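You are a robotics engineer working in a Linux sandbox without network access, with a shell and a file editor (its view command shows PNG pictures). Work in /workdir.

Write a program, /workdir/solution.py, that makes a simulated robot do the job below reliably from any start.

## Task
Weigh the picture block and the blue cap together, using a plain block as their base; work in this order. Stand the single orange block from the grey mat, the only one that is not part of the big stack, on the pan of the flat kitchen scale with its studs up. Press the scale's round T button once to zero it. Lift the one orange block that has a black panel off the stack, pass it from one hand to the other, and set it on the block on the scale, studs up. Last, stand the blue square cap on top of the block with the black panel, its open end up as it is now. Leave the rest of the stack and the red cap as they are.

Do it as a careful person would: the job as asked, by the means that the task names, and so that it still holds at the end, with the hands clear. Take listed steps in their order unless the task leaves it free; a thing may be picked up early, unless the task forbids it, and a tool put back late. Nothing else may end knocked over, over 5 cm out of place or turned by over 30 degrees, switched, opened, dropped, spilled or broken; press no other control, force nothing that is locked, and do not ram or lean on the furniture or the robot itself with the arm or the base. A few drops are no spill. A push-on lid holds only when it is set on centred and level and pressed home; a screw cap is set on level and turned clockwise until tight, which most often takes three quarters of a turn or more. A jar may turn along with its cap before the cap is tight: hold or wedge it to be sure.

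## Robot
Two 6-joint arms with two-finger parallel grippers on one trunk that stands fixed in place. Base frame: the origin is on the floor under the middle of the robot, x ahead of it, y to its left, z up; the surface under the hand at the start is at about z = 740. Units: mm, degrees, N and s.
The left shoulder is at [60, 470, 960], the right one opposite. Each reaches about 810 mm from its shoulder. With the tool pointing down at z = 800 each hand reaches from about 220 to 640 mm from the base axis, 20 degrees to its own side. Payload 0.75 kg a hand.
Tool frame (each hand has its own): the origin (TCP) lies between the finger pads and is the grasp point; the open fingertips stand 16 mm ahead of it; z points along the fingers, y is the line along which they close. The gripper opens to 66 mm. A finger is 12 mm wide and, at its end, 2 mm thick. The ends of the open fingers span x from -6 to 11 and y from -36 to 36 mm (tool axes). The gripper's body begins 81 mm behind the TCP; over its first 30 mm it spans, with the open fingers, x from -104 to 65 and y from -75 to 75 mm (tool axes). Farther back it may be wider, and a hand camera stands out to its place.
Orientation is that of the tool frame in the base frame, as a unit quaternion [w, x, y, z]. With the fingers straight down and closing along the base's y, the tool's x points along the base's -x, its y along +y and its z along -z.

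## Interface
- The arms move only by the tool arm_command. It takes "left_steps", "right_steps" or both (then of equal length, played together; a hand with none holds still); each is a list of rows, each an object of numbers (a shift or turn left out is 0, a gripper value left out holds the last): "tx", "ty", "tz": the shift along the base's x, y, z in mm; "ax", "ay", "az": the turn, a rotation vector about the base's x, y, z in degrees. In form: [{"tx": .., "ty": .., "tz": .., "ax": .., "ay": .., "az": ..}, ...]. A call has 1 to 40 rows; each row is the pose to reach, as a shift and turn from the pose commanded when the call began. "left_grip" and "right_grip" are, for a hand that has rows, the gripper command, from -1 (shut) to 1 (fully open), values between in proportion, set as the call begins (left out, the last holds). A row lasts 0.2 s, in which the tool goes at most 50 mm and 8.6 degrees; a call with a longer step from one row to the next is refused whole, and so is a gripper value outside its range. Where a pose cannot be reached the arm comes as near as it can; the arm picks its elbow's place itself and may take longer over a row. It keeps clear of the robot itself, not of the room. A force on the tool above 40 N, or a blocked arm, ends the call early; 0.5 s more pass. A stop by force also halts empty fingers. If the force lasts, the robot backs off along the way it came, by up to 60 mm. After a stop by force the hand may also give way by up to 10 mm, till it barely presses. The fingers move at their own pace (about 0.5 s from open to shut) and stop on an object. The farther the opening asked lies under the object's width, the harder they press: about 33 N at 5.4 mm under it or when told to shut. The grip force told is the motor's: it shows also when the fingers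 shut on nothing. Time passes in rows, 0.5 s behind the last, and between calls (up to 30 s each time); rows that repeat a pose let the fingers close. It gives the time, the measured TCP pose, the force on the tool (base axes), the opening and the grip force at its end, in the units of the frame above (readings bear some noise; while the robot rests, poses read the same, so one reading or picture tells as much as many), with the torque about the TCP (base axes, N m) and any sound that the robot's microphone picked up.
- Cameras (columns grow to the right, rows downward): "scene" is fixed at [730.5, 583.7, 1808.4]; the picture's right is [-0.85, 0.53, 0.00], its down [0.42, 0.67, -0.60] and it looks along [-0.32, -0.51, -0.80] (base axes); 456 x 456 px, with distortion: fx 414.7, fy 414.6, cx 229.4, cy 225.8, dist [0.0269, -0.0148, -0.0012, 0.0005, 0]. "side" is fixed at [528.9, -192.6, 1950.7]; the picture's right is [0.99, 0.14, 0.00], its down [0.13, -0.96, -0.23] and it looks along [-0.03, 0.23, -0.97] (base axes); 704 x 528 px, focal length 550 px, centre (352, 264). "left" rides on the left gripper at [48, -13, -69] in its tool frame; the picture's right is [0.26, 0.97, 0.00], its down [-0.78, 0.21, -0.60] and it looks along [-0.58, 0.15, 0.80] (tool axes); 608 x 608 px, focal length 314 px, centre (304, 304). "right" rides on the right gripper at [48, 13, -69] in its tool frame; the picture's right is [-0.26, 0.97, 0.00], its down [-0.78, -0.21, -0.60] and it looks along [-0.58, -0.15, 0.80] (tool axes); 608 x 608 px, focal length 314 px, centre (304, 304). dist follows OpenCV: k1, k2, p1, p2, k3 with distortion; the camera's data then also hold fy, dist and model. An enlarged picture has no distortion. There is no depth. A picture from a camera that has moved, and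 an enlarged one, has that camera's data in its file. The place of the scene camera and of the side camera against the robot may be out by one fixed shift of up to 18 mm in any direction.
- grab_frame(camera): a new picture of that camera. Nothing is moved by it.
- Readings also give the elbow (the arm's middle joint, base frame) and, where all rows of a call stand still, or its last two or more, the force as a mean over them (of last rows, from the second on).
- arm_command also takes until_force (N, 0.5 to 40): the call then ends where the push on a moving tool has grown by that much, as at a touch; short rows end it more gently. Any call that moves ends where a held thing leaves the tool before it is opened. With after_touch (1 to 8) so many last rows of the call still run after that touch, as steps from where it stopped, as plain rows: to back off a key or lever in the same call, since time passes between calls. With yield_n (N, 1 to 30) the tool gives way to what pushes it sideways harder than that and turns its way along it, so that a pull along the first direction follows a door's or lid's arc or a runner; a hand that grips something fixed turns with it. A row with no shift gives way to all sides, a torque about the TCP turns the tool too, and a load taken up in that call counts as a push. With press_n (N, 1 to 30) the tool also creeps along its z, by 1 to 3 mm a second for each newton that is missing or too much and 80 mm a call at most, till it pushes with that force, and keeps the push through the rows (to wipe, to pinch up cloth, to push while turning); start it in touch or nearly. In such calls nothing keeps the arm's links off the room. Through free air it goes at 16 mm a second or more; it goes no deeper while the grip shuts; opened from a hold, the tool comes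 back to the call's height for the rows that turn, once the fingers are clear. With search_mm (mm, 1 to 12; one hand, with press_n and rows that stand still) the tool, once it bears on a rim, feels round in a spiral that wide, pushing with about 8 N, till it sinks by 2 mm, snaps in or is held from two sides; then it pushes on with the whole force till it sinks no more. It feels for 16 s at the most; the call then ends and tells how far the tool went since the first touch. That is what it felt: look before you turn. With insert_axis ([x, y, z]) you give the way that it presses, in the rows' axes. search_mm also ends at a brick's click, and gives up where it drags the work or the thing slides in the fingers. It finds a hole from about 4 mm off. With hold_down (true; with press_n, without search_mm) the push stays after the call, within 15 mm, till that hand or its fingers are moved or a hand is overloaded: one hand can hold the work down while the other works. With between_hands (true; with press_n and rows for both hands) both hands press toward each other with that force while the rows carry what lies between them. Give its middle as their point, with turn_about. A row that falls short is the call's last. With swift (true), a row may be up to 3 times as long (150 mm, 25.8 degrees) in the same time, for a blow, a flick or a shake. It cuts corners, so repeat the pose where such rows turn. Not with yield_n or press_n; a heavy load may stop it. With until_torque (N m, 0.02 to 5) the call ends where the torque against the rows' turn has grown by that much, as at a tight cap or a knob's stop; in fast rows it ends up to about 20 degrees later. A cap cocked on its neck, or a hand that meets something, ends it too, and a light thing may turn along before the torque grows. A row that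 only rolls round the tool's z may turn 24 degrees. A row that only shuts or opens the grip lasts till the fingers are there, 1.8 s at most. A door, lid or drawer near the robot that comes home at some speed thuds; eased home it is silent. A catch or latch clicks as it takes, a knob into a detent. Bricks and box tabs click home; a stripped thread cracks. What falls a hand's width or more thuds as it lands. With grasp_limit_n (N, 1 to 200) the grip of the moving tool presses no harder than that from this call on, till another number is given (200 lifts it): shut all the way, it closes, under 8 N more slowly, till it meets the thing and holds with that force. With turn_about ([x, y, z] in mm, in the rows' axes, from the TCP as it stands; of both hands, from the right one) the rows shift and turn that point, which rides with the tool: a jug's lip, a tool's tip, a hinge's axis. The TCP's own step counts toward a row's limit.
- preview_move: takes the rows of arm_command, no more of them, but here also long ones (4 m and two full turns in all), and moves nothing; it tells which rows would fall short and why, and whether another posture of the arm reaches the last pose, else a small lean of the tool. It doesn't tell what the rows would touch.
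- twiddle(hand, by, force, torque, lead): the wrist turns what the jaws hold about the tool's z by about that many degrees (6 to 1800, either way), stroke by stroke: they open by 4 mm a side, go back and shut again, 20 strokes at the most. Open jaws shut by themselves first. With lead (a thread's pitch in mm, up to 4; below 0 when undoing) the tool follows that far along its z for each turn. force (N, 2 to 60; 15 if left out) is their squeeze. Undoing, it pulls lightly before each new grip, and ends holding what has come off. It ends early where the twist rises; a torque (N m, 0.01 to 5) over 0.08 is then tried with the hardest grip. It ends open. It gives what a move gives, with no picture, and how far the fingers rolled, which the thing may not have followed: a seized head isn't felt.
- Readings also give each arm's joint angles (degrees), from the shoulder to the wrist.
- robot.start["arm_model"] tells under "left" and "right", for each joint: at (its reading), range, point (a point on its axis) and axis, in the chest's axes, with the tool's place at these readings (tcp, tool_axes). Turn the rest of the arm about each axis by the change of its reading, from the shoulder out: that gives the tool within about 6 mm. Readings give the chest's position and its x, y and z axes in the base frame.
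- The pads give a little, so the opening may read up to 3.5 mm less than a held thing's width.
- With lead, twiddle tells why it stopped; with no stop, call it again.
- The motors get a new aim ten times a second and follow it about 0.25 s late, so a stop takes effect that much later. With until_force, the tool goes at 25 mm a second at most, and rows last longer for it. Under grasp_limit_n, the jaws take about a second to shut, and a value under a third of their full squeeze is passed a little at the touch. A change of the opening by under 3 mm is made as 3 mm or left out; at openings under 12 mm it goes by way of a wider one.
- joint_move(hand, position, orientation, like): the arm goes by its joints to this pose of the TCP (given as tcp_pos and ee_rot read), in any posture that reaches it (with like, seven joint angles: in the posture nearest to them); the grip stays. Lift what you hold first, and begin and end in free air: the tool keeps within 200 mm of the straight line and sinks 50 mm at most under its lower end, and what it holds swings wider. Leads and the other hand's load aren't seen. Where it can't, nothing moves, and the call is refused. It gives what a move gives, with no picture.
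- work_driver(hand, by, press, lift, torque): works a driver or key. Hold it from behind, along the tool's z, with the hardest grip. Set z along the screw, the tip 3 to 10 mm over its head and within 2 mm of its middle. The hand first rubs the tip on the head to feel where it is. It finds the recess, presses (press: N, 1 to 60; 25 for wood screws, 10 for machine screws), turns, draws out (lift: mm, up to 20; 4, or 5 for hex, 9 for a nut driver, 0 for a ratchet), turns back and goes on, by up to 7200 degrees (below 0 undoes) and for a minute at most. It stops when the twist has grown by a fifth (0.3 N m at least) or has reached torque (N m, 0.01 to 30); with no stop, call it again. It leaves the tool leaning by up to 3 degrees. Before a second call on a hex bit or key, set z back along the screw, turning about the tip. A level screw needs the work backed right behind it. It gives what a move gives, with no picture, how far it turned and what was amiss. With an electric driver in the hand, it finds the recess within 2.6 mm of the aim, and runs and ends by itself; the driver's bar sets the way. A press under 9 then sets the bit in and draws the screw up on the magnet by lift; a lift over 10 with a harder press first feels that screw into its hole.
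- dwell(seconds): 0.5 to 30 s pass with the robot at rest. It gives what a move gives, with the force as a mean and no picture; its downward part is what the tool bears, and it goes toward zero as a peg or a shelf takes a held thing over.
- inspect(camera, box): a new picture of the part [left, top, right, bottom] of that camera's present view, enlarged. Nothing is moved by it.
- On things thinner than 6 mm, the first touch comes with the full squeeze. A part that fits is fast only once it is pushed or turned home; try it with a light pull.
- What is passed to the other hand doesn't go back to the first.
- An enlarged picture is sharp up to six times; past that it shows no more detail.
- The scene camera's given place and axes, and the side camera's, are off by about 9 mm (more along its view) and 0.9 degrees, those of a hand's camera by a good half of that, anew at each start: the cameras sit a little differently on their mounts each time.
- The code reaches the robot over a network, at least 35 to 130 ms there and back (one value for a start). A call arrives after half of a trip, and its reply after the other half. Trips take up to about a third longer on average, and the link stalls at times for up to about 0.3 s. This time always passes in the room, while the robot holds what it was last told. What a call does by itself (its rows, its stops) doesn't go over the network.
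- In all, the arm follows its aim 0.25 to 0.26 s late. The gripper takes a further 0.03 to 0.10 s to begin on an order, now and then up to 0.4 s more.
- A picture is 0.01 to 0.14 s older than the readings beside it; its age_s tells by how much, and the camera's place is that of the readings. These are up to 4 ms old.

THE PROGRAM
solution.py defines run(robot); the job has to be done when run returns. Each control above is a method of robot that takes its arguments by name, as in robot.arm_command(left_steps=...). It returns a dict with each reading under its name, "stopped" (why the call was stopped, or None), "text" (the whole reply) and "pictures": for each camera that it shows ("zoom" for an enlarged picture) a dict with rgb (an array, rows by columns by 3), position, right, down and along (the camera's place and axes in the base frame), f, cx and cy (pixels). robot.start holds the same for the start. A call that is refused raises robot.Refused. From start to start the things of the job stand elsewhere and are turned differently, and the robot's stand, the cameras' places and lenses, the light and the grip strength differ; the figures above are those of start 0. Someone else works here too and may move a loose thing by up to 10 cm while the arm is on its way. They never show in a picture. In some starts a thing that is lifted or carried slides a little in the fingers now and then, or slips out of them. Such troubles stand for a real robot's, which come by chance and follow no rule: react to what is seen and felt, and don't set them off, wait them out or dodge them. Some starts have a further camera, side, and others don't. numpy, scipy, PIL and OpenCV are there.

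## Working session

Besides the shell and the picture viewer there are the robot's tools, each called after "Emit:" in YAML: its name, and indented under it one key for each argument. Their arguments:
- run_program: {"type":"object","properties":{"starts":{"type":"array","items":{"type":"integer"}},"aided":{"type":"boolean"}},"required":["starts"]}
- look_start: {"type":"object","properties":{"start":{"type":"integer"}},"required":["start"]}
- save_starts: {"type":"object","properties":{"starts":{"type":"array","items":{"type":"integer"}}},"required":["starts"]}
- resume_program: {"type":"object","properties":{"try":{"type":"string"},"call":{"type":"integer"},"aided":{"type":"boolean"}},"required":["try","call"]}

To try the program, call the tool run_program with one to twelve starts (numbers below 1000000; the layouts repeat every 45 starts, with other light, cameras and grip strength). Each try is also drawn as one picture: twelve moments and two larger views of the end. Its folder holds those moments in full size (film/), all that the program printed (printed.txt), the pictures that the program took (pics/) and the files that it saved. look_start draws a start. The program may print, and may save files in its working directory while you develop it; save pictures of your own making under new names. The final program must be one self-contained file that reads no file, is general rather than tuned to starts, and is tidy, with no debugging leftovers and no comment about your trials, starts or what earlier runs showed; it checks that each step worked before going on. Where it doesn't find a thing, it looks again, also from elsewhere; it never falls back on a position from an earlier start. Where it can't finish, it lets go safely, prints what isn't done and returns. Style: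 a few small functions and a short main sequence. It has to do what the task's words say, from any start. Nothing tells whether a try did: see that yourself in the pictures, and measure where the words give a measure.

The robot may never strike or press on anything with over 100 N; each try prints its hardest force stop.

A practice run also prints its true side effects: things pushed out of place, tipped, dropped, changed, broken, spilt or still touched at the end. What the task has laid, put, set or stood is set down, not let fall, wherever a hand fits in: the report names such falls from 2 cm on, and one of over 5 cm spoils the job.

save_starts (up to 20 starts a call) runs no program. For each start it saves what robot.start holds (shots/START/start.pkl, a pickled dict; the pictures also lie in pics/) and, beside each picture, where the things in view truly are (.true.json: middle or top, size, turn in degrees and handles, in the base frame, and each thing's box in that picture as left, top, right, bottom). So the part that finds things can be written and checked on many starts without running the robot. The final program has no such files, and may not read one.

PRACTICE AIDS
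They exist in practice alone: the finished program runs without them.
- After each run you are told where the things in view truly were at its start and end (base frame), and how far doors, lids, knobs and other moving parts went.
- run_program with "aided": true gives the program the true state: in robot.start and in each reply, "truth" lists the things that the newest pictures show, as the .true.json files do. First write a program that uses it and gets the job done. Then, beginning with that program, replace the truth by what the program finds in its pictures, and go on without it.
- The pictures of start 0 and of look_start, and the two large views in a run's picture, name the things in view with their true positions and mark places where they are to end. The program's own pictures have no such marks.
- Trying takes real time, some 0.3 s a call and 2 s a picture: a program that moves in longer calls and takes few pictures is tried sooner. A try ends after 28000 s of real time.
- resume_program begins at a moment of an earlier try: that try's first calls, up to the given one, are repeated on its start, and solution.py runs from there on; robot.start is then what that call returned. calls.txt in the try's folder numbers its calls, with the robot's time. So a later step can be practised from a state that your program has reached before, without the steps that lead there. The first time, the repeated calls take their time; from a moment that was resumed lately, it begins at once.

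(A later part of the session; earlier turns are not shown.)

View /workdir/runs/025_start4/film.png

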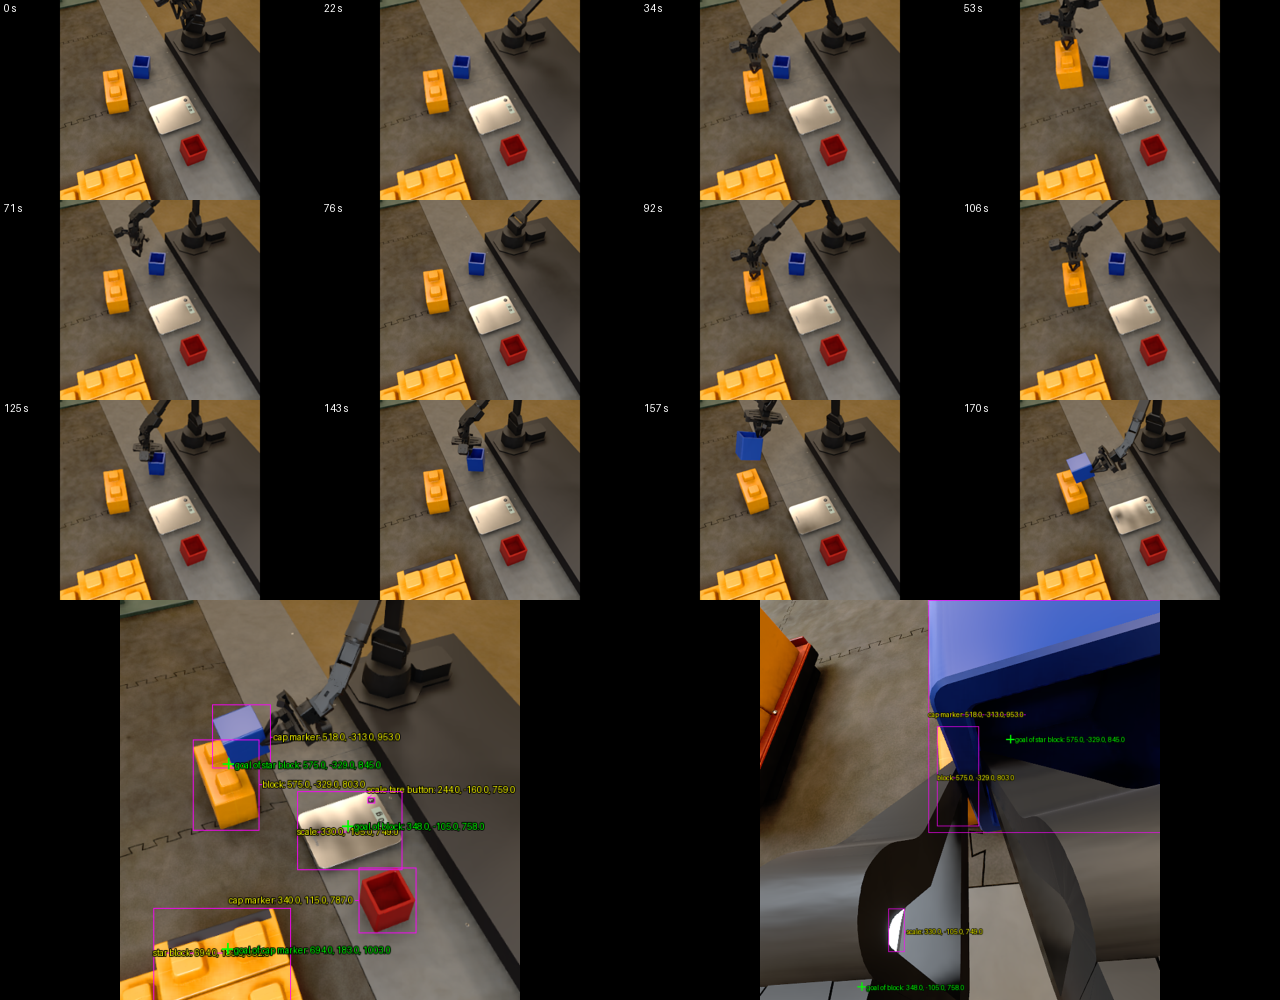

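```bash
cd /workdir && ls && wc -l src/*.py && cat mk.sh && cat x_dev.py x_noside.py && cat src/a_geom.py src/b_shapes.py
```

```text
dev.py
ed.py
last.sh
log.txt
mk.sh
mont.py
ov.sh
pics
rect.py
runs
shots
solution.py
src
st.py
start0
t1.py
t10.py
t11.py
t12.py
t13.py
t14.py
t15.py
t16.py
t17.py
t18.py
t19.py
t2.py
t20.py
t3.py
t4.py
t5.py
t6.py
t7.py
t7b.py
t8.py
t9.py
t9b.py
tab.py
tab2.py
u.py
v
x1.py
x2.py
x3.py
x4.py
x5.py
x6.py
x7.py
x8.py
x9.py
x_dev.py
x_lib.py
x_none.py
x_noside.py
   70 src/a_geom.py
  133 src/b_shapes.py
  242 src/c_vision.py
  108 src/d_kin.py
  154 src/e_arm.py
  236 src/f_cell.py
  274 src/g_plan.py
  252 src/h_steps.py
 1469 total
#!/bin/bash
cat src/*.py "$@" > solution.py; python3 -c "import solution"
import pickle,os
np.set_printoptions(precision=1,suppress=True,linewidth=200,legacy='1.25')
_n=[0];_log=open('log.txt','w');CELL=[None]
def overlay(view,things,scene=()):
    im=np.ascontiguousarray((view.rgb[:,:,::-1]).clip(0,255).astype(np.uint8))
    scene=list(things)+[t for t in scene if t not in things]
    for t in things:
        m=match_edges(t,view,scene,3,False)
        if m is None: continue
        e,n=edge_errors(t,view,m)[:2]
        for p,ok in zip(view.project(apply(t.T,m[0]))[0],m[3]&(abs(e)<.8+n)):
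            cv2.circle(im,tuple(np.rint(p*16).astype(int)),24,(0,255,0) if ok else (255,0,255),-1,cv2.LINE_AA,4)
    return im
def fmt(a):
    if isinstance(a,(float,np.floating)): return '%.2f'%a
    if isinstance(a,(list,tuple)): return '('+' '.join(fmt(x) for x in a)+')'
    if isinstance(a,Thing): return a.name
    return str(a)
def note(tag,*a):
    if a and isinstance(a[0],(View,list)) and len(a)>2 and isinstance(a[2],Cell):
        views=a[0] if isinstance(a[0],list) else [a[0]]
        for v in views:
            _n[0]+=1;im=overlay(v,a[1],a[2].things());cv2.putText(im,'%d %s %s'%(_n[0],tag,v.camera),(5,20),0,.7,(255,255,0),2)
            cv2.imwrite('ov%03d.jpg'%_n[0],im)
        tag+=' #%d %s'%(_n[0],a[1][0].name);a=a[3:]
    print('%5.1f'%CELL[0].readings['time'] if CELL[0] else '',tag,*map(fmt,a),file=_log,flush=True)
def true_things(robot):
    if 'truth' not in robot.start: return []
    return robot.grab_frame(camera='side' if 'side' in robot.start['pictures'] else 'scene').get('truth',[])
def near_truth(robot,thing):
    ts=[t for t in true_things(robot) if 'centre' in t and t['name'] in('block','star block','cap marker')]
    if not ts: return
    c=thing.middle;t=min(ts,key=lambda t:norm(np.array(t['centre'])-c))
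    note('truth',thing.name,t['centre'],t['yaw'],'tilt',t.get('tilt'),'| est',apply(thing.T,(0,0,63.5 if 'block' in thing.name else 47)),yaw_of(thing.T),tilt_of(thing.T))
def true_brief(robot):
    return [(t['name'],t['centre'],t['yaw'],t.get('tilt')) for t in true_things(robot) if 'centre' in t and t['name'] in('block','star block','cap marker','scale')]
_run=run
def run(robot):
    import traceback,time
    t0=time.process_time()
    try: _run(robot)
    except Exception: note('CRASH',traceback.format_exc());print('CRASH',traceback.format_exc()[-300:])
    note('cpu',time.process_time()-t0)
_note=note;_seen=[]
class Enough(Exception): pass
def note(tag,*a):
    _note(tag,*a)
    if tag=='SETBACK':
        _seen.append(str(a[0]))
        if 'slipped' not in _seen[-1] and _seen.count(_seen[-1])>=3: raise Enough()
_run2=run
def run(robot):
    class P:
        def __getattr__(s,k): return getattr(robot,k)
    p=P();p.start=dict(robot.start);p.start['pictures']={k:v for k,v in robot.start['pictures'].items() if k!='side'}
    global true_things
    true_things=lambda r:robot.grab_frame(camera='side').get('truth',[]) if 'truth' in robot.start else []
    _run2(p)
"""Weigh the picture block and the blue cap on a plain block that stands on the scale.

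Units are mm and degrees; poses are 4 x 4 matrices in the robot's base frame.
A thing's frame has its origin in the middle of its foot, z up and x along its length.
"""
from collections import namedtuple
from contextlib import suppress
from functools import cache, partial
from itertools import product

import cv2
import numpy as np
from scipy.spatial.distance import cdist
from scipy.spatial.transform import Rotation

# ---------------------------------------------------------------- geometry

inv, norm = np.linalg.inv, np.linalg.norm


def rot(axes, angles):
    return Rotation.from_euler(axes, angles, degrees=True).as_matrix()


def pose(position=(0, 0, 0), rotation=np.eye(3)):
    T = np.eye(4)
    T[:3, :3], T[:3, 3] = rotation, position
    return T


def shift(x=0.0, y=0.0, z=0.0):
    return pose((x, y, z))


def upright(position, yaw):
    return pose(position, rot("z", yaw))


def yaw_of(T):
    return np.degrees(np.arctan2(T[1, 0], T[0, 0]))


def tilt_of(T):
    return np.degrees(np.arccos(np.clip(T[..., 2, 2], -1, 1)))


def apply(T, points):
    return np.asarray(points, float) @ T[:3, :3].T + T[:3, 3]


def unit(v):
    return v / np.maximum(norm(v, axis=-1, keepdims=True), 1e-9)


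def step_between(A, B):
    """Shift and rotation vector, in base axes, that take pose A to pose B."""
    turn = Rotation.from_matrix(B[:3, :3] @ A[:3, :3].T).as_rotvec(degrees=True)
    return np.r_[B[:3, 3] - A[:3, 3], turn]


def stepped(A, step):
    return pose(A[:3, 3] + step[:3], Rotation.from_rotvec(step[3:], degrees=True).as_matrix() @ A[:3, :3])


def gap(A, B):
    """Distance and angle between two poses."""
    step = step_between(A, B)
    return norm(step[:3]), norm(step[3:])


# ---------------------------------------------------------------- shapes of the things

TABLE = 740.0
LENGTH, WIDTH, BODY, STUD_TOP, STUD_X = 203.0, 101.0, 102.0, 127.0, 50.8
CAP_SIDE, CAP_HEIGHT, CAP_WALL = 86.0, 94.0, 9.0
SCALE_HEIGHT = 18.0
PAN, DISPLAY, BUTTON = (18.0, 0.0, 18.0), (-86.0, 0.0, 18.0), (-86.0, -55.0, 21.0)
STACK_FOOT = TABLE + 57.0 + BODY
ORANGE, BLUE, RED, GREEN, DARKER, ANY = range(6)


class Shape:
    """Rounded, tapered boxes and flat marks, with sample points along their edges."""

    def __init__(self, colour):
        self.colour = colour
        self.planes, self.corners = np.zeros((0, 6, 4)), np.zeros((0, 8, 3))
        self.edges = np.zeros((0, 16))

    def add_edge(self, a, b, face, other, radius, colour, mark, spacing):
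        count = max(2, int(norm(b - a) / spacing))
        points = a + np.outer((np.arange(count) + 0.5) / count, b - a)
        owner = -1 if mark else len(self.planes)
        rest = np.r_[unit(b - a), face, other, radius, colour, mark, owner]
        self.edges = np.vstack([self.edges, np.c_[points, np.tile(rest, (count, 1))]])

    def add_box(self, foot, base, top, height, radius, spacing=5.0):
        """A box from a rectangle `base` around `foot` up to a rectangle `top`."""
        ring = np.array([(1, 1), (-1, 1), (-1, -1), (1, -1)])
        v = np.vstack([np.c_[ring * (np.array(size) / 2 - radius), [z] * 4]
                       for size, z in ((base, radius), (top, height - radius))]) + foot
        faces = [(3, 2, 1, 0), (4, 5, 6, 7)] + [(i, (i + 1) % 4, (i + 1) % 4 + 4, i + 4) for i in range(4)]
        normals = [unit(np.cross(v[f[1]] - v[f[0]], v[f[2]] - v[f[1]])) for f in faces]
        for i, j in product(range(6), repeat=2):
            shared = sorted(set(faces[i]) & set(faces[j]))
            if i < j and len(shared) == 2 and spacing:
                self.add_edge(*v[shared], normals[i], normals[j], radius, self.colour, False, spacing)
        planes = [np.r_[n, n @ v[f[0]] + 0.8 * radius] for n, f in zip(normals, faces)]
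        self.planes = np.concatenate([self.planes, [planes]])
        self.corners = np.concatenate([self.corners, [v + radius * np.sign(v - v.mean(0))]])
        return self

    def add_mark(self, points, facing, colour, spacing=4.0):
        """A line on a face; seen from outside, `colour` lies on its left."""
        points = np.array(points, float)
            self.add_edge(a, b, facing, unit(np.cross(b - a, facing)), 0.0, colour, True, spacing)
        return self


def add_block(shape, x=0.0, y=0.0, z=0.0, spacing=5.0):
    shape.add_box((x, y, z), (LENGTH, WIDTH), (LENGTH, WIDTH), BODY, 3.0, spacing)
    for side in (-1, 1):
        shape.add_box((x + side * STUD_X, y, z + BODY - 5), (57.5, 57.5), (48.5, 48.5), STUD_TOP - BODY + 5, 5.0,
                      spacing * 0.7)
    return shape


def picture_block_shape():
    """The black panel covers most of the -y face and a strip of the top."""
    near, far, strip, face = -92.5, 79.5, -30.5, -WIDTH / 2
    shape = add_block(Shape(ORANGE))
    x, y, z = shape.edges[:, :3].T
    shape.edges = shape.edges[~((x > near - 3) & (x < far + 3) & (y < face + 5) & (z < BODY))]
    shape.add_mark([(near, face + 3, BODY), (near, strip, BODY), (far, strip, BODY), (far, face + 3, BODY)],
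                   (0, 0, 1), ORANGE, 3.0)
    return shape.add_mark([(far, face, BODY - 3), (far, face, 4), (near, face, 4), (near, face, BODY - 3)],
                          (0, -1, 0), ORANGE)


def stack_shape():
    """The blocks around the picture block, in its frame."""
    shape = Shape(ORANGE)
    for row, column, level in product(range(4), range(2), range(2)):
        if not (level == 0 and (column == 1 and row < 2 or row == 0)):
            add_block(shape, column * (LENGTH + 2), row * (WIDTH + 2), -level * BODY, 10.0)
    return shape.add_box((102, 660, -160), (410, 600), (410, 600), 390, 0, 0)


def stand_shape():
    """The robot's own stand: its plate, the arms' feet and the mast."""
    shape = Shape(ANY).add_box((-70, 0, TABLE), (470, 1240), (470, 1240), 62, 0, 0)
    for foot, side, height in (((60, 470), 130, 230), ((60, -470), 130, 230), ((-237, 0), 90, 1200)):
        shape.add_box((*foot, TABLE), (side, side), (side, side), height, 0, 0)
    return shape


def cap_shape(colour):
    return Shape(colour).add_box((0, 0, 0), (CAP_SIDE,) * 2, (CAP_SIDE,) * 2, CAP_HEIGHT, 2.5, 4.0)


def scale_shape():
    shape = Shape(ANY).add_box((0, 0, 0), (200, 150), (200, 150), SCALE_HEIGHT - 3, 1.0, 0)
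    rim = [(sx * 88 + 20 * np.cos(a), sy * 64 + 20 * np.sin(a), SCALE_HEIGHT - 1)
           for k, (sx, sy) in enumerate([(1, 1), (-1, 1), (-1, -1), (1, -1)])
           for a in np.radians(90 * k + np.array([0, 30, 60, 90]))]
    window = [np.add(DISPLAY, (x, y, 0)) for x, y in [(12, 30), (-12, 30), (-12, -30), (12, -30), (12, 30)]]
    disc = [np.add(BUTTON, (9 * np.cos(a), 9 * np.sin(a), -1.5)) for a in np.linspace(0, 2 * np.pi, 17)]
    shape.add_mark(rim + rim[:1], (0, 0, 1), ANY, 8.0)
    return shape.add_mark(window, (0, 0, 1), GREEN, 3.0).add_mark(disc, (0, 0, 1), DARKER)


def finger_lines(width):
    """The outline of the two fingers as their camera sees it, in the tool frame."""
    line = np.array([(18.6, 22.0, -30), (9.26, 1.6, 16), (8.9, 0.05, 16), (-0.4, 0, 16), (-16.8, 4.4, -30)])
    line[:, 1] += width / 2
    return line, line[::-1] * (1, -1, 1)


def finger_shape(width, mount):
    """The fingers' outline in the frame of a camera on this mount."""
    shape = Shape(ANY)
    for line in finger_lines(width):
        line = apply(inv(mount), line)
        for a, b in zip(line, line[1:]):
            if norm(b - a) > 3:
                shape.add_mark([a, b], -unit(a + b), ANY, 2.0 if norm(b - a) > 20 else 1.0)
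    return shape


class Thing:
    """A shape at a pose. The arms keep `margin` farther from it; carried, it hovers `hover` above its places."""

    def __init__(self, name, shape, T=None, margin=0.0, hover=0.0):
        self.name, self.shape, self.T, self.margin, self.hover = name, shape, T, margin, shift(z=hover)
        self.haunts = []

    @property
    def middle(self):
        return apply(self.T, self.shape.corners[0].mean(0))
```

```bash
cd /workdir && cat src/c_vision.py src/d_kin.py
```

```text
# ---------------------------------------------------------------- pictures and model fitting

RESTING = np.array([40, 40, 1.0, 0.1, 0.1, 15])
LOOSE = np.array([25, 25, 25, 12, 12, 12.0])
FIXED_CAMERA = np.array([7, 7, 9, 0.6, 0.6, 0.6])
HAND_CAMERA = np.array([8, 8, 8, 3, 3, 3.0])


def ramp(x, low, high):
    return np.clip((x - low) / (high - low), 0, 1)


def membership(rgb, colour):
    """How surely pixels have one of the things' colours, from 0 to 1."""
    r, g, b = np.moveaxis(rgb, -1, 0)
    if colour == GREEN:
        return ramp(g - (r + b) / 2, -5, 20)
    if colour == BLUE:
        return ramp((b - np.maximum(r, 0.8 * g + 0.2 * r)) / (b + 25), 0.17, 0.33)
    hue, saturation = (g - b) / np.maximum(r - b, 1), (r - b) / (r + 20)
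    if colour == RED:
        return ramp(saturation, 0.25, 0.45) * ramp(-hue, -0.25, -0.15)
    glare = ramp(r, 225, 250)
    return ramp(saturation + 0.33 * glare, 0.5, 0.66) * ramp(hue, 0.15, 0.27) * ramp(r, 45, 75)


class View:
    """An undistorted picture with its camera's pose."""

    def __init__(self, picture, camera):
        rgb = np.ascontiguousarray(picture["rgb"])
        self.camera, self.f = camera, picture["f"]
        self.centre = np.array([picture["cx"], picture["cy"]]) - 0.5
        if picture.get("dist") is not None:
            K = np.array([[self.f, 0, self.centre[0]], [0, self.f, self.centre[1]], [0, 0, 1]])
            given = K * [[1, 1, 1], [1, picture.get("fy", self.f) / self.f, 1], [1, 1, 1]]
            maps = cv2.initUndistortRectifyMap(given, np.array(picture["dist"], float), None, K, rgb.shape[1::-1],
                                               cv2.CV_32FC1)
            rgb = cv2.remap(rgb, *maps, cv2.INTER_CUBIC, borderMode=cv2.BORDER_REPLICATE)
        self.rgb = cv2.GaussianBlur(rgb.astype(np.float32), (0, 0), 0.8)
        self.size = np.array(rgb.shape[1::-1])
        axes = np.array([picture["right"], picture["down"], picture["along"]], float).T
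        self.T = pose(picture["position"], Rotation.from_matrix(axes).as_matrix())
        self.free = np.ones(rgb.shape[:2], np.float32)

    def project(self, points):
        local = apply(inv(self.T), points)
        return self.f * local[..., :2] / np.maximum(local[..., 2:], 1.0) + self.centre, local[..., 2]

    def on_level(self, pixel, z):
        ray = self.T[:3, :3] @ np.r_[(np.asarray(pixel) - self.centre) / self.f, 1]
        return self.T[:3, 3] + ray * (z - self.T[2, 3]) / min(ray[2], -1e-3)

    def sees(self, pixels, margin=2):
        inside = np.all((pixels > margin) & (pixels < self.size - 1 - margin), axis=-1)
        return inside & (sample(self.free, pixels) > 0.5)

    def hide(self, centres, radii):
        """Leaves out the part of the picture that a convex body, spanned by balls, covers."""
        pixels, depth = self.project(centres)
        circle = rot("z", np.arange(0, 360, 30)[:, None])[:, :2, 0]
        rims = (pixels[:, None] + (radii * self.f / depth)[:, None, None] * circle)[depth > 10]
        if len(rims):
            cv2.fillConvexPoly(self.free, cv2.convexHull(np.rint(rims.reshape(-1, 2)).astype(np.int32)), 0)


def sample(image, pixels):
    grid = np.clip(pixels, -1e4, 1e4).astype(np.float32).reshape(-1, pixels.shape[-2] if pixels.ndim > 1 else 1, 2)
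    values = cv2.remap(image, grid, None, cv2.INTER_LINEAR, borderMode=cv2.BORDER_REPLICATE)
    return values.reshape(pixels.shape[:-1] + image.shape[2:])


def ray_entries(thing, eye, points):
    """For each ray and each box of the thing: where the ray enters it (1 is at the point), else infinity."""
    back, planes = inv(thing.T), thing.shape.planes
    start = apply(back, eye)
    speed = np.einsum("nk,bpk->nbp", apply(back, points) - start, planes[..., :3])
    at = (planes[..., 3] - planes[..., :3] @ start) / np.where(np.abs(speed) < 1e-9, 1e-9, speed)
    enter, leave = np.where(speed < 0, at, -np.inf).max(-1), np.where(speed >= 0, at, np.inf).min(-1)
    return np.where((enter < leave) & (leave > 0), enter, np.inf)


def outline(thing, view, scene, cropped=True):
    """Visible outline points of a thing (in its frame), their outward normals in the picture and their colours."""
    e, eye = thing.shape.edges, apply(inv(thing.T), view.T[:3, 3])
    sight, mark = unit(eye - e[:, :3]), e[:, 14] > 0
    first, second = np.sum(e[:, 6:9] * sight, 1), np.sum(e[:, 9:12] * sight, 1)
    keep = np.where(mark, first > 0.15, first * second < 0)
    e, sight, mark = e[keep], sight[keep], mark[keep]
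    out = unit(np.cross(e[:, 3:6], sight))
    out *= np.sign(np.sum(out * (e[:, 9:12] + e[:, 6:9] * ~mark[:, None]), 1))[:, None]
    local = e[:, :3] + out * e[:, 12:13]
    points, beside = apply(thing.T, local), apply(thing.T, local + 2.0 * out * ~mark[:, None])
    if not len(e):
        return local, np.zeros((0, 2)), e[:, 13]
    pixels, depth = view.project(points)
    keep = (depth > 20) & (view.sees(pixels) | (not cropped))
    for other in scene:
        entry = ray_entries(other, view.T[:3, 3], beside)
        if other is thing:
            entry[e[:, 15:16] == np.arange(entry.shape[1])] = np.inf
        blends = ~mark & (other.shape.colour == thing.shape.colour)
        keep &= entry.min(1, initial=np.inf) >= np.where(blends, np.inf, 1 - 3 / depth.clip(20))
    along = view.project(apply(thing.T, local + e[:, 3:6]))[0] - pixels
    normal = unit(along[:, ::-1] * (1, -1))
    normal *= np.sign(np.sum(normal * (view.project(apply(thing.T, local + out))[0] - pixels), 1))[:, None]
    return local[keep], normal[keep], e[keep, 13]


def edge_profiles(view, pixels, normals, colours, reach):
    """How much each place within `reach` pixels along the normals looks like the expected edge."""
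    across = np.arange(-reach - 3, reach + 4)
    grid = pixels[:, None] + across[:, None] * normals[:, None]
    sideways = 1.5 * normals[:, None, ::-1] * (1, -1)
    rgb = sum(sample(view.rgb, grid + k * sideways) for k in (-1, 0, 1)) / 3
    change = rgb[:, 4:-2] - rgb[:, 2:-4]
    strength = norm(change, axis=-1)
    for colour in np.unique(colours):
        rows = colours == colour
        if colour == DARKER:
            strength[rows] *= change[rows].sum(-1) > 0
        elif colour != ANY:
            member = membership(rgb[rows], colour)
            strength[rows] *= ramp(member[:, :-6] - member[:, 6:], 0.15, 0.5)
    usable = view.sees(grid, 0)
    return strength * usable[:, :-6] * usable[:, 6:]


def common_offset(profiles, normals, reach):
    """The shift of the whole outline that most of the edge points agree with."""
    votes = cv2.dilate(np.minimum(profiles, 25).astype(np.float32), np.ones((1, reach // 6 * 2 + 1)))
    votes = cv2.blur(votes, (reach // 6 * 2 + 1, 1))
    steps = np.linspace(-reach, reach, 31)
    shifts = np.array([s for s in product(steps, steps) if norm(s) <= reach])
    index = np.rint(shifts @ normals.T + reach).astype(int).clip(0, 2 * reach)
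    total = votes[np.arange(len(normals)), index].sum(1)
    return shifts[np.argmax(total * (1 - 0.15 * norm(shifts, axis=1) / reach))]


def match_edges(thing, view, scene, reach_mm, vote):
    """Outline points, their normals, where their edges were found and whether they were."""
    local, normals, colours = outline(thing, view, scene)
    if len(local) < 6:
        return None
    pixels, depth = view.project(apply(thing.T, local))
    reach = int(np.clip(reach_mm * view.f / np.median(depth), 3, 110))
    profiles = edge_profiles(view, pixels, normals, colours, reach)
    expected = normals @ common_offset(profiles, normals, reach) if vote else np.zeros(len(local))
    distance = (np.arange(-reach, reach + 1) - expected[:, None]) / (reach * (0.3 if vote else 0.7) + 1)
    peaks = np.zeros_like(profiles)
    middle = profiles[:, 1:-1]
    peaks[:, 1:-1] = middle * ((middle >= profiles[:, :-2]) & (middle >= profiles[:, 2:]) & (middle > 7))
    merit = np.sqrt(peaks) * np.exp(-0.5 * distance ** 2)
    best, rows = merit.argmax(1).clip(1, 2 * reach - 1), np.arange(len(local))
    a, b, c = (profiles[rows, best + k] for k in (-1, 0, 1))
    offset = best - reach + 0.5 * (a - c) / np.minimum(a - 2 * b + c, -1e-6)
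    found = merit[rows, best] > 0.5
    return local, normals, pixels + np.where(found, offset, 0)[:, None] * normals, found


def edge_errors(thing, view, match):
    """Distances in mm from the outline to its edges, and how they change as the thing or the view moves."""
    local, normals, edges, _ = match
    points = apply(thing.T, local)
    pixels, depth = view.project(points)
    error = np.sum((pixels - edges) * normals, 1) * depth / view.f
    push = np.c_[normals, -np.sum(normals * (pixels - view.centre), 1) / view.f] @ view.T[:3, :3].T
    by_thing, by_view = (np.c_[push, np.radians(np.cross(points - T[:3, 3], push))] for T in (thing.T, view.T))
    return error, np.hypot(0.5, depth / view.f), by_thing, -by_view


def fit(things, views, slack, scene=(), reach=25.0, anchors=()):
    """Adjusts the poses in `slack` (thing or view: spread) until the outlines lie on the pictures' edges.

    Returns for each thing the share of its outline that was met, and the number of points that did."""
    scene = list(things) + [t for t in scene if t not in things]
    column = {item: slice(6 * i, 6 * i + 6) for i, item in enumerate(slack)}
    before = {item: item.T for item in slack} | dict(anchors)
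    weight = np.concatenate([np.asarray(s, float) ** -2 for s in slack.values()]) if slack else None
    for stage, span in enumerate([reach, max(reach / 2, 4), max(reach / 4, 3), 3.5, 2.5]):
        matches = [(t, v, match_edges(t, v, scene, span, stage == 0 and reach > 6)) for t in things for v in views]
        matches = [m for m in matches if m[2] is not None]
        for tolerance in np.geomspace(span, max(span / 5, 0.7), 5) if slack else ():
            H = np.diag(weight)
            g = weight * np.concatenate([step_between(before[item], item.T) for item in slack])
            for thing, view, match in matches:
                error, noise, *rates = edge_errors(thing, view, match)
                J = np.zeros((len(error), len(g)))
                for item, rate in zip((thing, view), rates):
                    if item in slack:
                        J[:, column[item]] = rate
                spread = np.maximum(tolerance, noise)
                w = 0.3 * match[3] / (1 + (error / spread) ** 2) ** 2 / np.maximum(noise, tolerance / 3) ** 2
                H, g = H + J.T @ (J * w[:, None]), g + J.T @ (w * error)
            step = -np.linalg.solve(H, g)
            for item in slack:
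                item.T = stepped(item.T, step[column[item]])
    met = {thing: [] for thing in things}
    for thing, view, match in matches:
        error, noise = edge_errors(thing, view, match)[:2]
        met[thing].extend(match[3] & (np.abs(error) < 0.8 + noise))
    return [(np.mean(m) if m else 0.0, int(np.sum(m))) for m in met.values()]


def edge_maps(view, colour, spread):
    """For 16 directions: how clearly an edge of this colour faces that way within `spread` pixels."""
    field = view.rgb.mean(2) / 12 if colour in (ANY, DARKER) else membership(view.rgb, colour) * 3
    gx, gy = (cv2.Sobel(field, cv2.CV_32F, *order, scale=-1 / 4) * view.free for order in ((1, 0), (0, 1)))
    size, kernel, maps = np.hypot(gx, gy) + 1e-6, np.ones((2 * spread + 1,) * 2), []
    for angle in np.arange(16) * np.pi / 8:
        agreement = (gx * np.float32(np.cos(angle)) + gy * np.float32(np.sin(angle))) / size
        agreement = np.abs(agreement) if colour == ANY else agreement
        maps.append(cv2.dilate(ramp(agreement, 0.85, 0.96) * ramp(size, 0.3, 1.0), kernel))
    return np.pad(maps, ((0, 0), (1, 1), (1, 1)))


def search(group, view, region, level, yaws, tile=90.0, step=6.0):
    """The score and upright pose of the best match, between two corners, for things that share one frame."""
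    shape, low, high = group[0].shape, *np.array(region, float)
    centres = [np.r_[xy, level] for xy in product(*map(np.arange, low + tile / 2, high + tile / 2, (tile, tile)))]
    heights = np.arange(-36, 37, 12) if view.camera in ("left", "right") else [0]
    offsets = np.array(list(product(*[np.arange(-tile / 2, tile / 2, step)] * 2, heights)))
    spread = int(np.clip(0.6 * step * view.f / norm(view.T[:3, 3] - np.mean(centres, 0)), 1, 8))
    maps = {colour: edge_maps(view, colour, spread) for colour in np.unique(shape.edges[:, 13])}
    coloured = view.free if shape.colour == ANY else view.free * membership(view.rgb, shape.colour)
    coloured, best = cv2.blur(coloured, (16 * spread,) * 2), (0.0, None)
    for centre in centres:
        middles, depth = view.project(centre + offsets + shape.corners[-1].mean(0))
        likely = offsets[(depth > 50) & view.sees(middles) & (sample(coloured, middles) > 0.1)]
        for yaw in yaws if len(likely) else ():
            trials = [Thing(thing.name, thing.shape, upright(centre, yaw)) for thing in group]
            outlines = [outline(trial, view, trials, cropped=trial is not trials[0]) for trial in trials]
            local, normals, colours = map(np.concatenate, zip(*outlines))
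            pixels = view.project(apply(trials[0].T, local) + likely[:, None])[0]
            u, v = np.moveaxis((pixels + 1.5).clip(0, view.size + 1).astype(int), -1, 0)
            facing = np.rint(np.arctan2(normals[:, 1], normals[:, 0]) * 8 / np.pi).astype(int) % 16
            scores = sum(maps[c][facing[colours == c], v[:, colours == c], u[:, colours == c]].sum(1) for c in maps)
            if scores.max() > best[0] * max(len(local), 20):
                best = scores.max() / max(len(local), 20), upright(centre + likely[scores.argmax()], yaw)
    return best


# ---------------------------------------------------------------- kinematics and clearance

SHOULDER = {"left": np.array([60, 470, 960.0]), "right": np.array([60, -470, 960.0])}
UPPER_ARM, FOREARM, HAND, CRANK = 305.9, 300.0, 199.7, 11.25
LOWEST, HIGHEST = np.array([(-175, -104, 18, -175, -105, -175), (175, 70, 178, 175, 126, 175)])
FINGERTIP = np.array([4.5, 0, 16])
OPEN = 66.0


def links_at(hand, q):
    """Elbow positions and tool poses for rows of joint angles."""
    q = np.atleast_2d(q)
    upper, lower = (rot("ZY", np.c_[q[:, 0], q[:, 1] + pitch]) for pitch in (CRANK, q[:, 2]))
    elbow, T = SHOULDER[hand] + UPPER_ARM * upper[..., 2], np.tile(np.eye(4), (len(q), 1, 1))
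    T[:, :3, :3] = lower @ rot("ZYZ", q[:, 3:])
    T[:, :3, 3] = elbow + FOREARM * lower[..., 2] + HAND * T[:, :3, 2]
    return elbow, T


def joints_at(hand, poses):
    """Both sets of joint angles for each tool pose; out of reach, the arm is stretched straight."""
    T = np.reshape(poses, (-1, 4, 4))
    wrist = T[:, :3, 3] - HAND * T[:, :3, 2] - SHOULDER[hand]
    span, azimuth = norm(wrist, axis=1), np.arctan2(wrist[:, 1], wrist[:, 0])
    pitch = np.arccos(wrist[:, 2] / span)
    rise, fall = (np.arccos(np.clip((a * a + span ** 2 - b * b) / (2 * a * span), -1, 1))
                  for a, b in ((UPPER_ARM, FOREARM), (FOREARM, UPPER_ARM)))
    M = rot("ZY", np.degrees(np.c_[azimuth, pitch + fall])).transpose(0, 2, 1) @ T[:, :3, :3]
    q = np.degrees(np.c_[azimuth, pitch - rise, rise + fall, np.arctan2(M[:, 1, 2], M[:, 0, 2]),
                         np.arccos(M[:, 2, 2].clip(-1, 1)), np.arctan2(M[:, 2, 1], -M[:, 2, 0])])
    q += (0, -CRANK, CRANK, 0, 0, 0)
    return np.stack([q, (q * (1, 1, 1, 1, -1, 1) + (180, 180, 180, 0, 180, 0)) % 360 - 180], 1)


def leeway(q):
    """Degrees left to the nearest joint limit."""
    return np.minimum(q - LOWEST, HIGHEST - q).min(-1)


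def straight(*poses, mm=20.0, degrees=4.0):
    """Poses at short intervals along straight lines through the given ones."""
    line = [poses[0]]
    for A, B in zip(poses, poses[1:]):
        step = step_between(A, B)
        count = int(max(norm(step[:3]) / mm, norm(step[3:]) / degrees)) + 1
        line += [stepped(A, step * k / count) for k in range(1, count + 1)]
    return line


def trace(hand, poses, q):
    """Joint angles along the poses, going on from q without a flip of the wrist."""
    path = []
    for pair in joints_at(hand, poses):
        pair = q + (pair - q + 180) % 360 - 180
        q = pair[np.abs(pair - q).sum(1).argmin()]
        path.append(q)


def sweep(*postures, degrees=3.0):
    """Joint angles at short intervals through the given postures."""
    legs = [np.linspace(a, b, int(np.abs(b - a).max() / degrees) + 2)[1:] for a, b in zip(postures, postures[1:])]
    return np.vstack([postures[0]] + legs)


@cache
def gripper_hull(width):
    """Balls (x, y, z, radius) that outline the gripper in the tool frame."""
    sections = [(16, -0.4, 9.3, 0, 2), (-5, -8, 13.5, 2, 10), (-30, -17, 19, 4, 22), (-50, -26, 31, 6, 24)]
    fingers = [(x, side * (width / 2 + y), z, 0.5) for z, *edges in sections
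               for x, y, side in product(edges[:2], edges[2:], (-1, 1))]
    rail = product((-14, 14), np.linspace(-63, 63, 5), [-96], [16])
    cameras = [(55, -13, -77, 12), (55, 13, -77, 12), (-55, 0, -118, 18), (-88, 0, -114, 27)]
    return np.array([*fingers, *rail, *cameras, *product([0], [0], (-140, -170, -200), [42])])


def arm_balls(hand, q, hull):
    """The balls of a hull and of the forearm in the base frame, for rows of joint angles."""
    elbow, T = links_at(hand, q)
    wrist = T[:, :3, 3] - HAND * T[:, :3, 2]
    forearm = np.linspace(elbow, wrist, 6, endpoint=False, axis=1)
    centres = np.concatenate([hull[:, :3] @ T[:, :3, :3].transpose(0, 2, 1) + T[:, None, :3, 3], forearm], 1)
    return centres.reshape(-1, 3), np.tile(np.r_[hull[:, 3], [40] * 6], len(T))


def bulk(thing):
    """Points spread through a thing's main box, in its frame."""
    corners = thing.shape.corners[0]
    return np.array(list(product(*(np.linspace(a, b, int((b - a) / 35) + 2)
                                   for a, b in zip(corners.min(0), corners.max(0))))))


def clearance(centres, radii, things, enough=40.0):
    """The least distance from balls to the table and the things, up to `enough`; mere points need no margin."""
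    radii = np.broadcast_to(radii, len(centres))
    least = min(enough, (centres[:, 2] - radii).min() - TABLE)
    for thing in things:
        local, sizes = apply(inv(thing.T), centres), radii + thing.margin * (radii > 0)
        for planes, corners in zip(thing.shape.planes, thing.shape.corners):
            beyond = np.maximum(corners.min(0) - local, local - corners.max(0))
            near = beyond.max(1) < sizes + least
            if near.any():
                depth = (local[near] @ planes[:, :3].T - planes[:, 3]).max(1)
                outside = norm(beyond[near].clip(0), axis=1)
                least = min(least, (np.where(outside > 0, np.maximum(depth, outside), depth) - sizes[near]).min())
    return least
```

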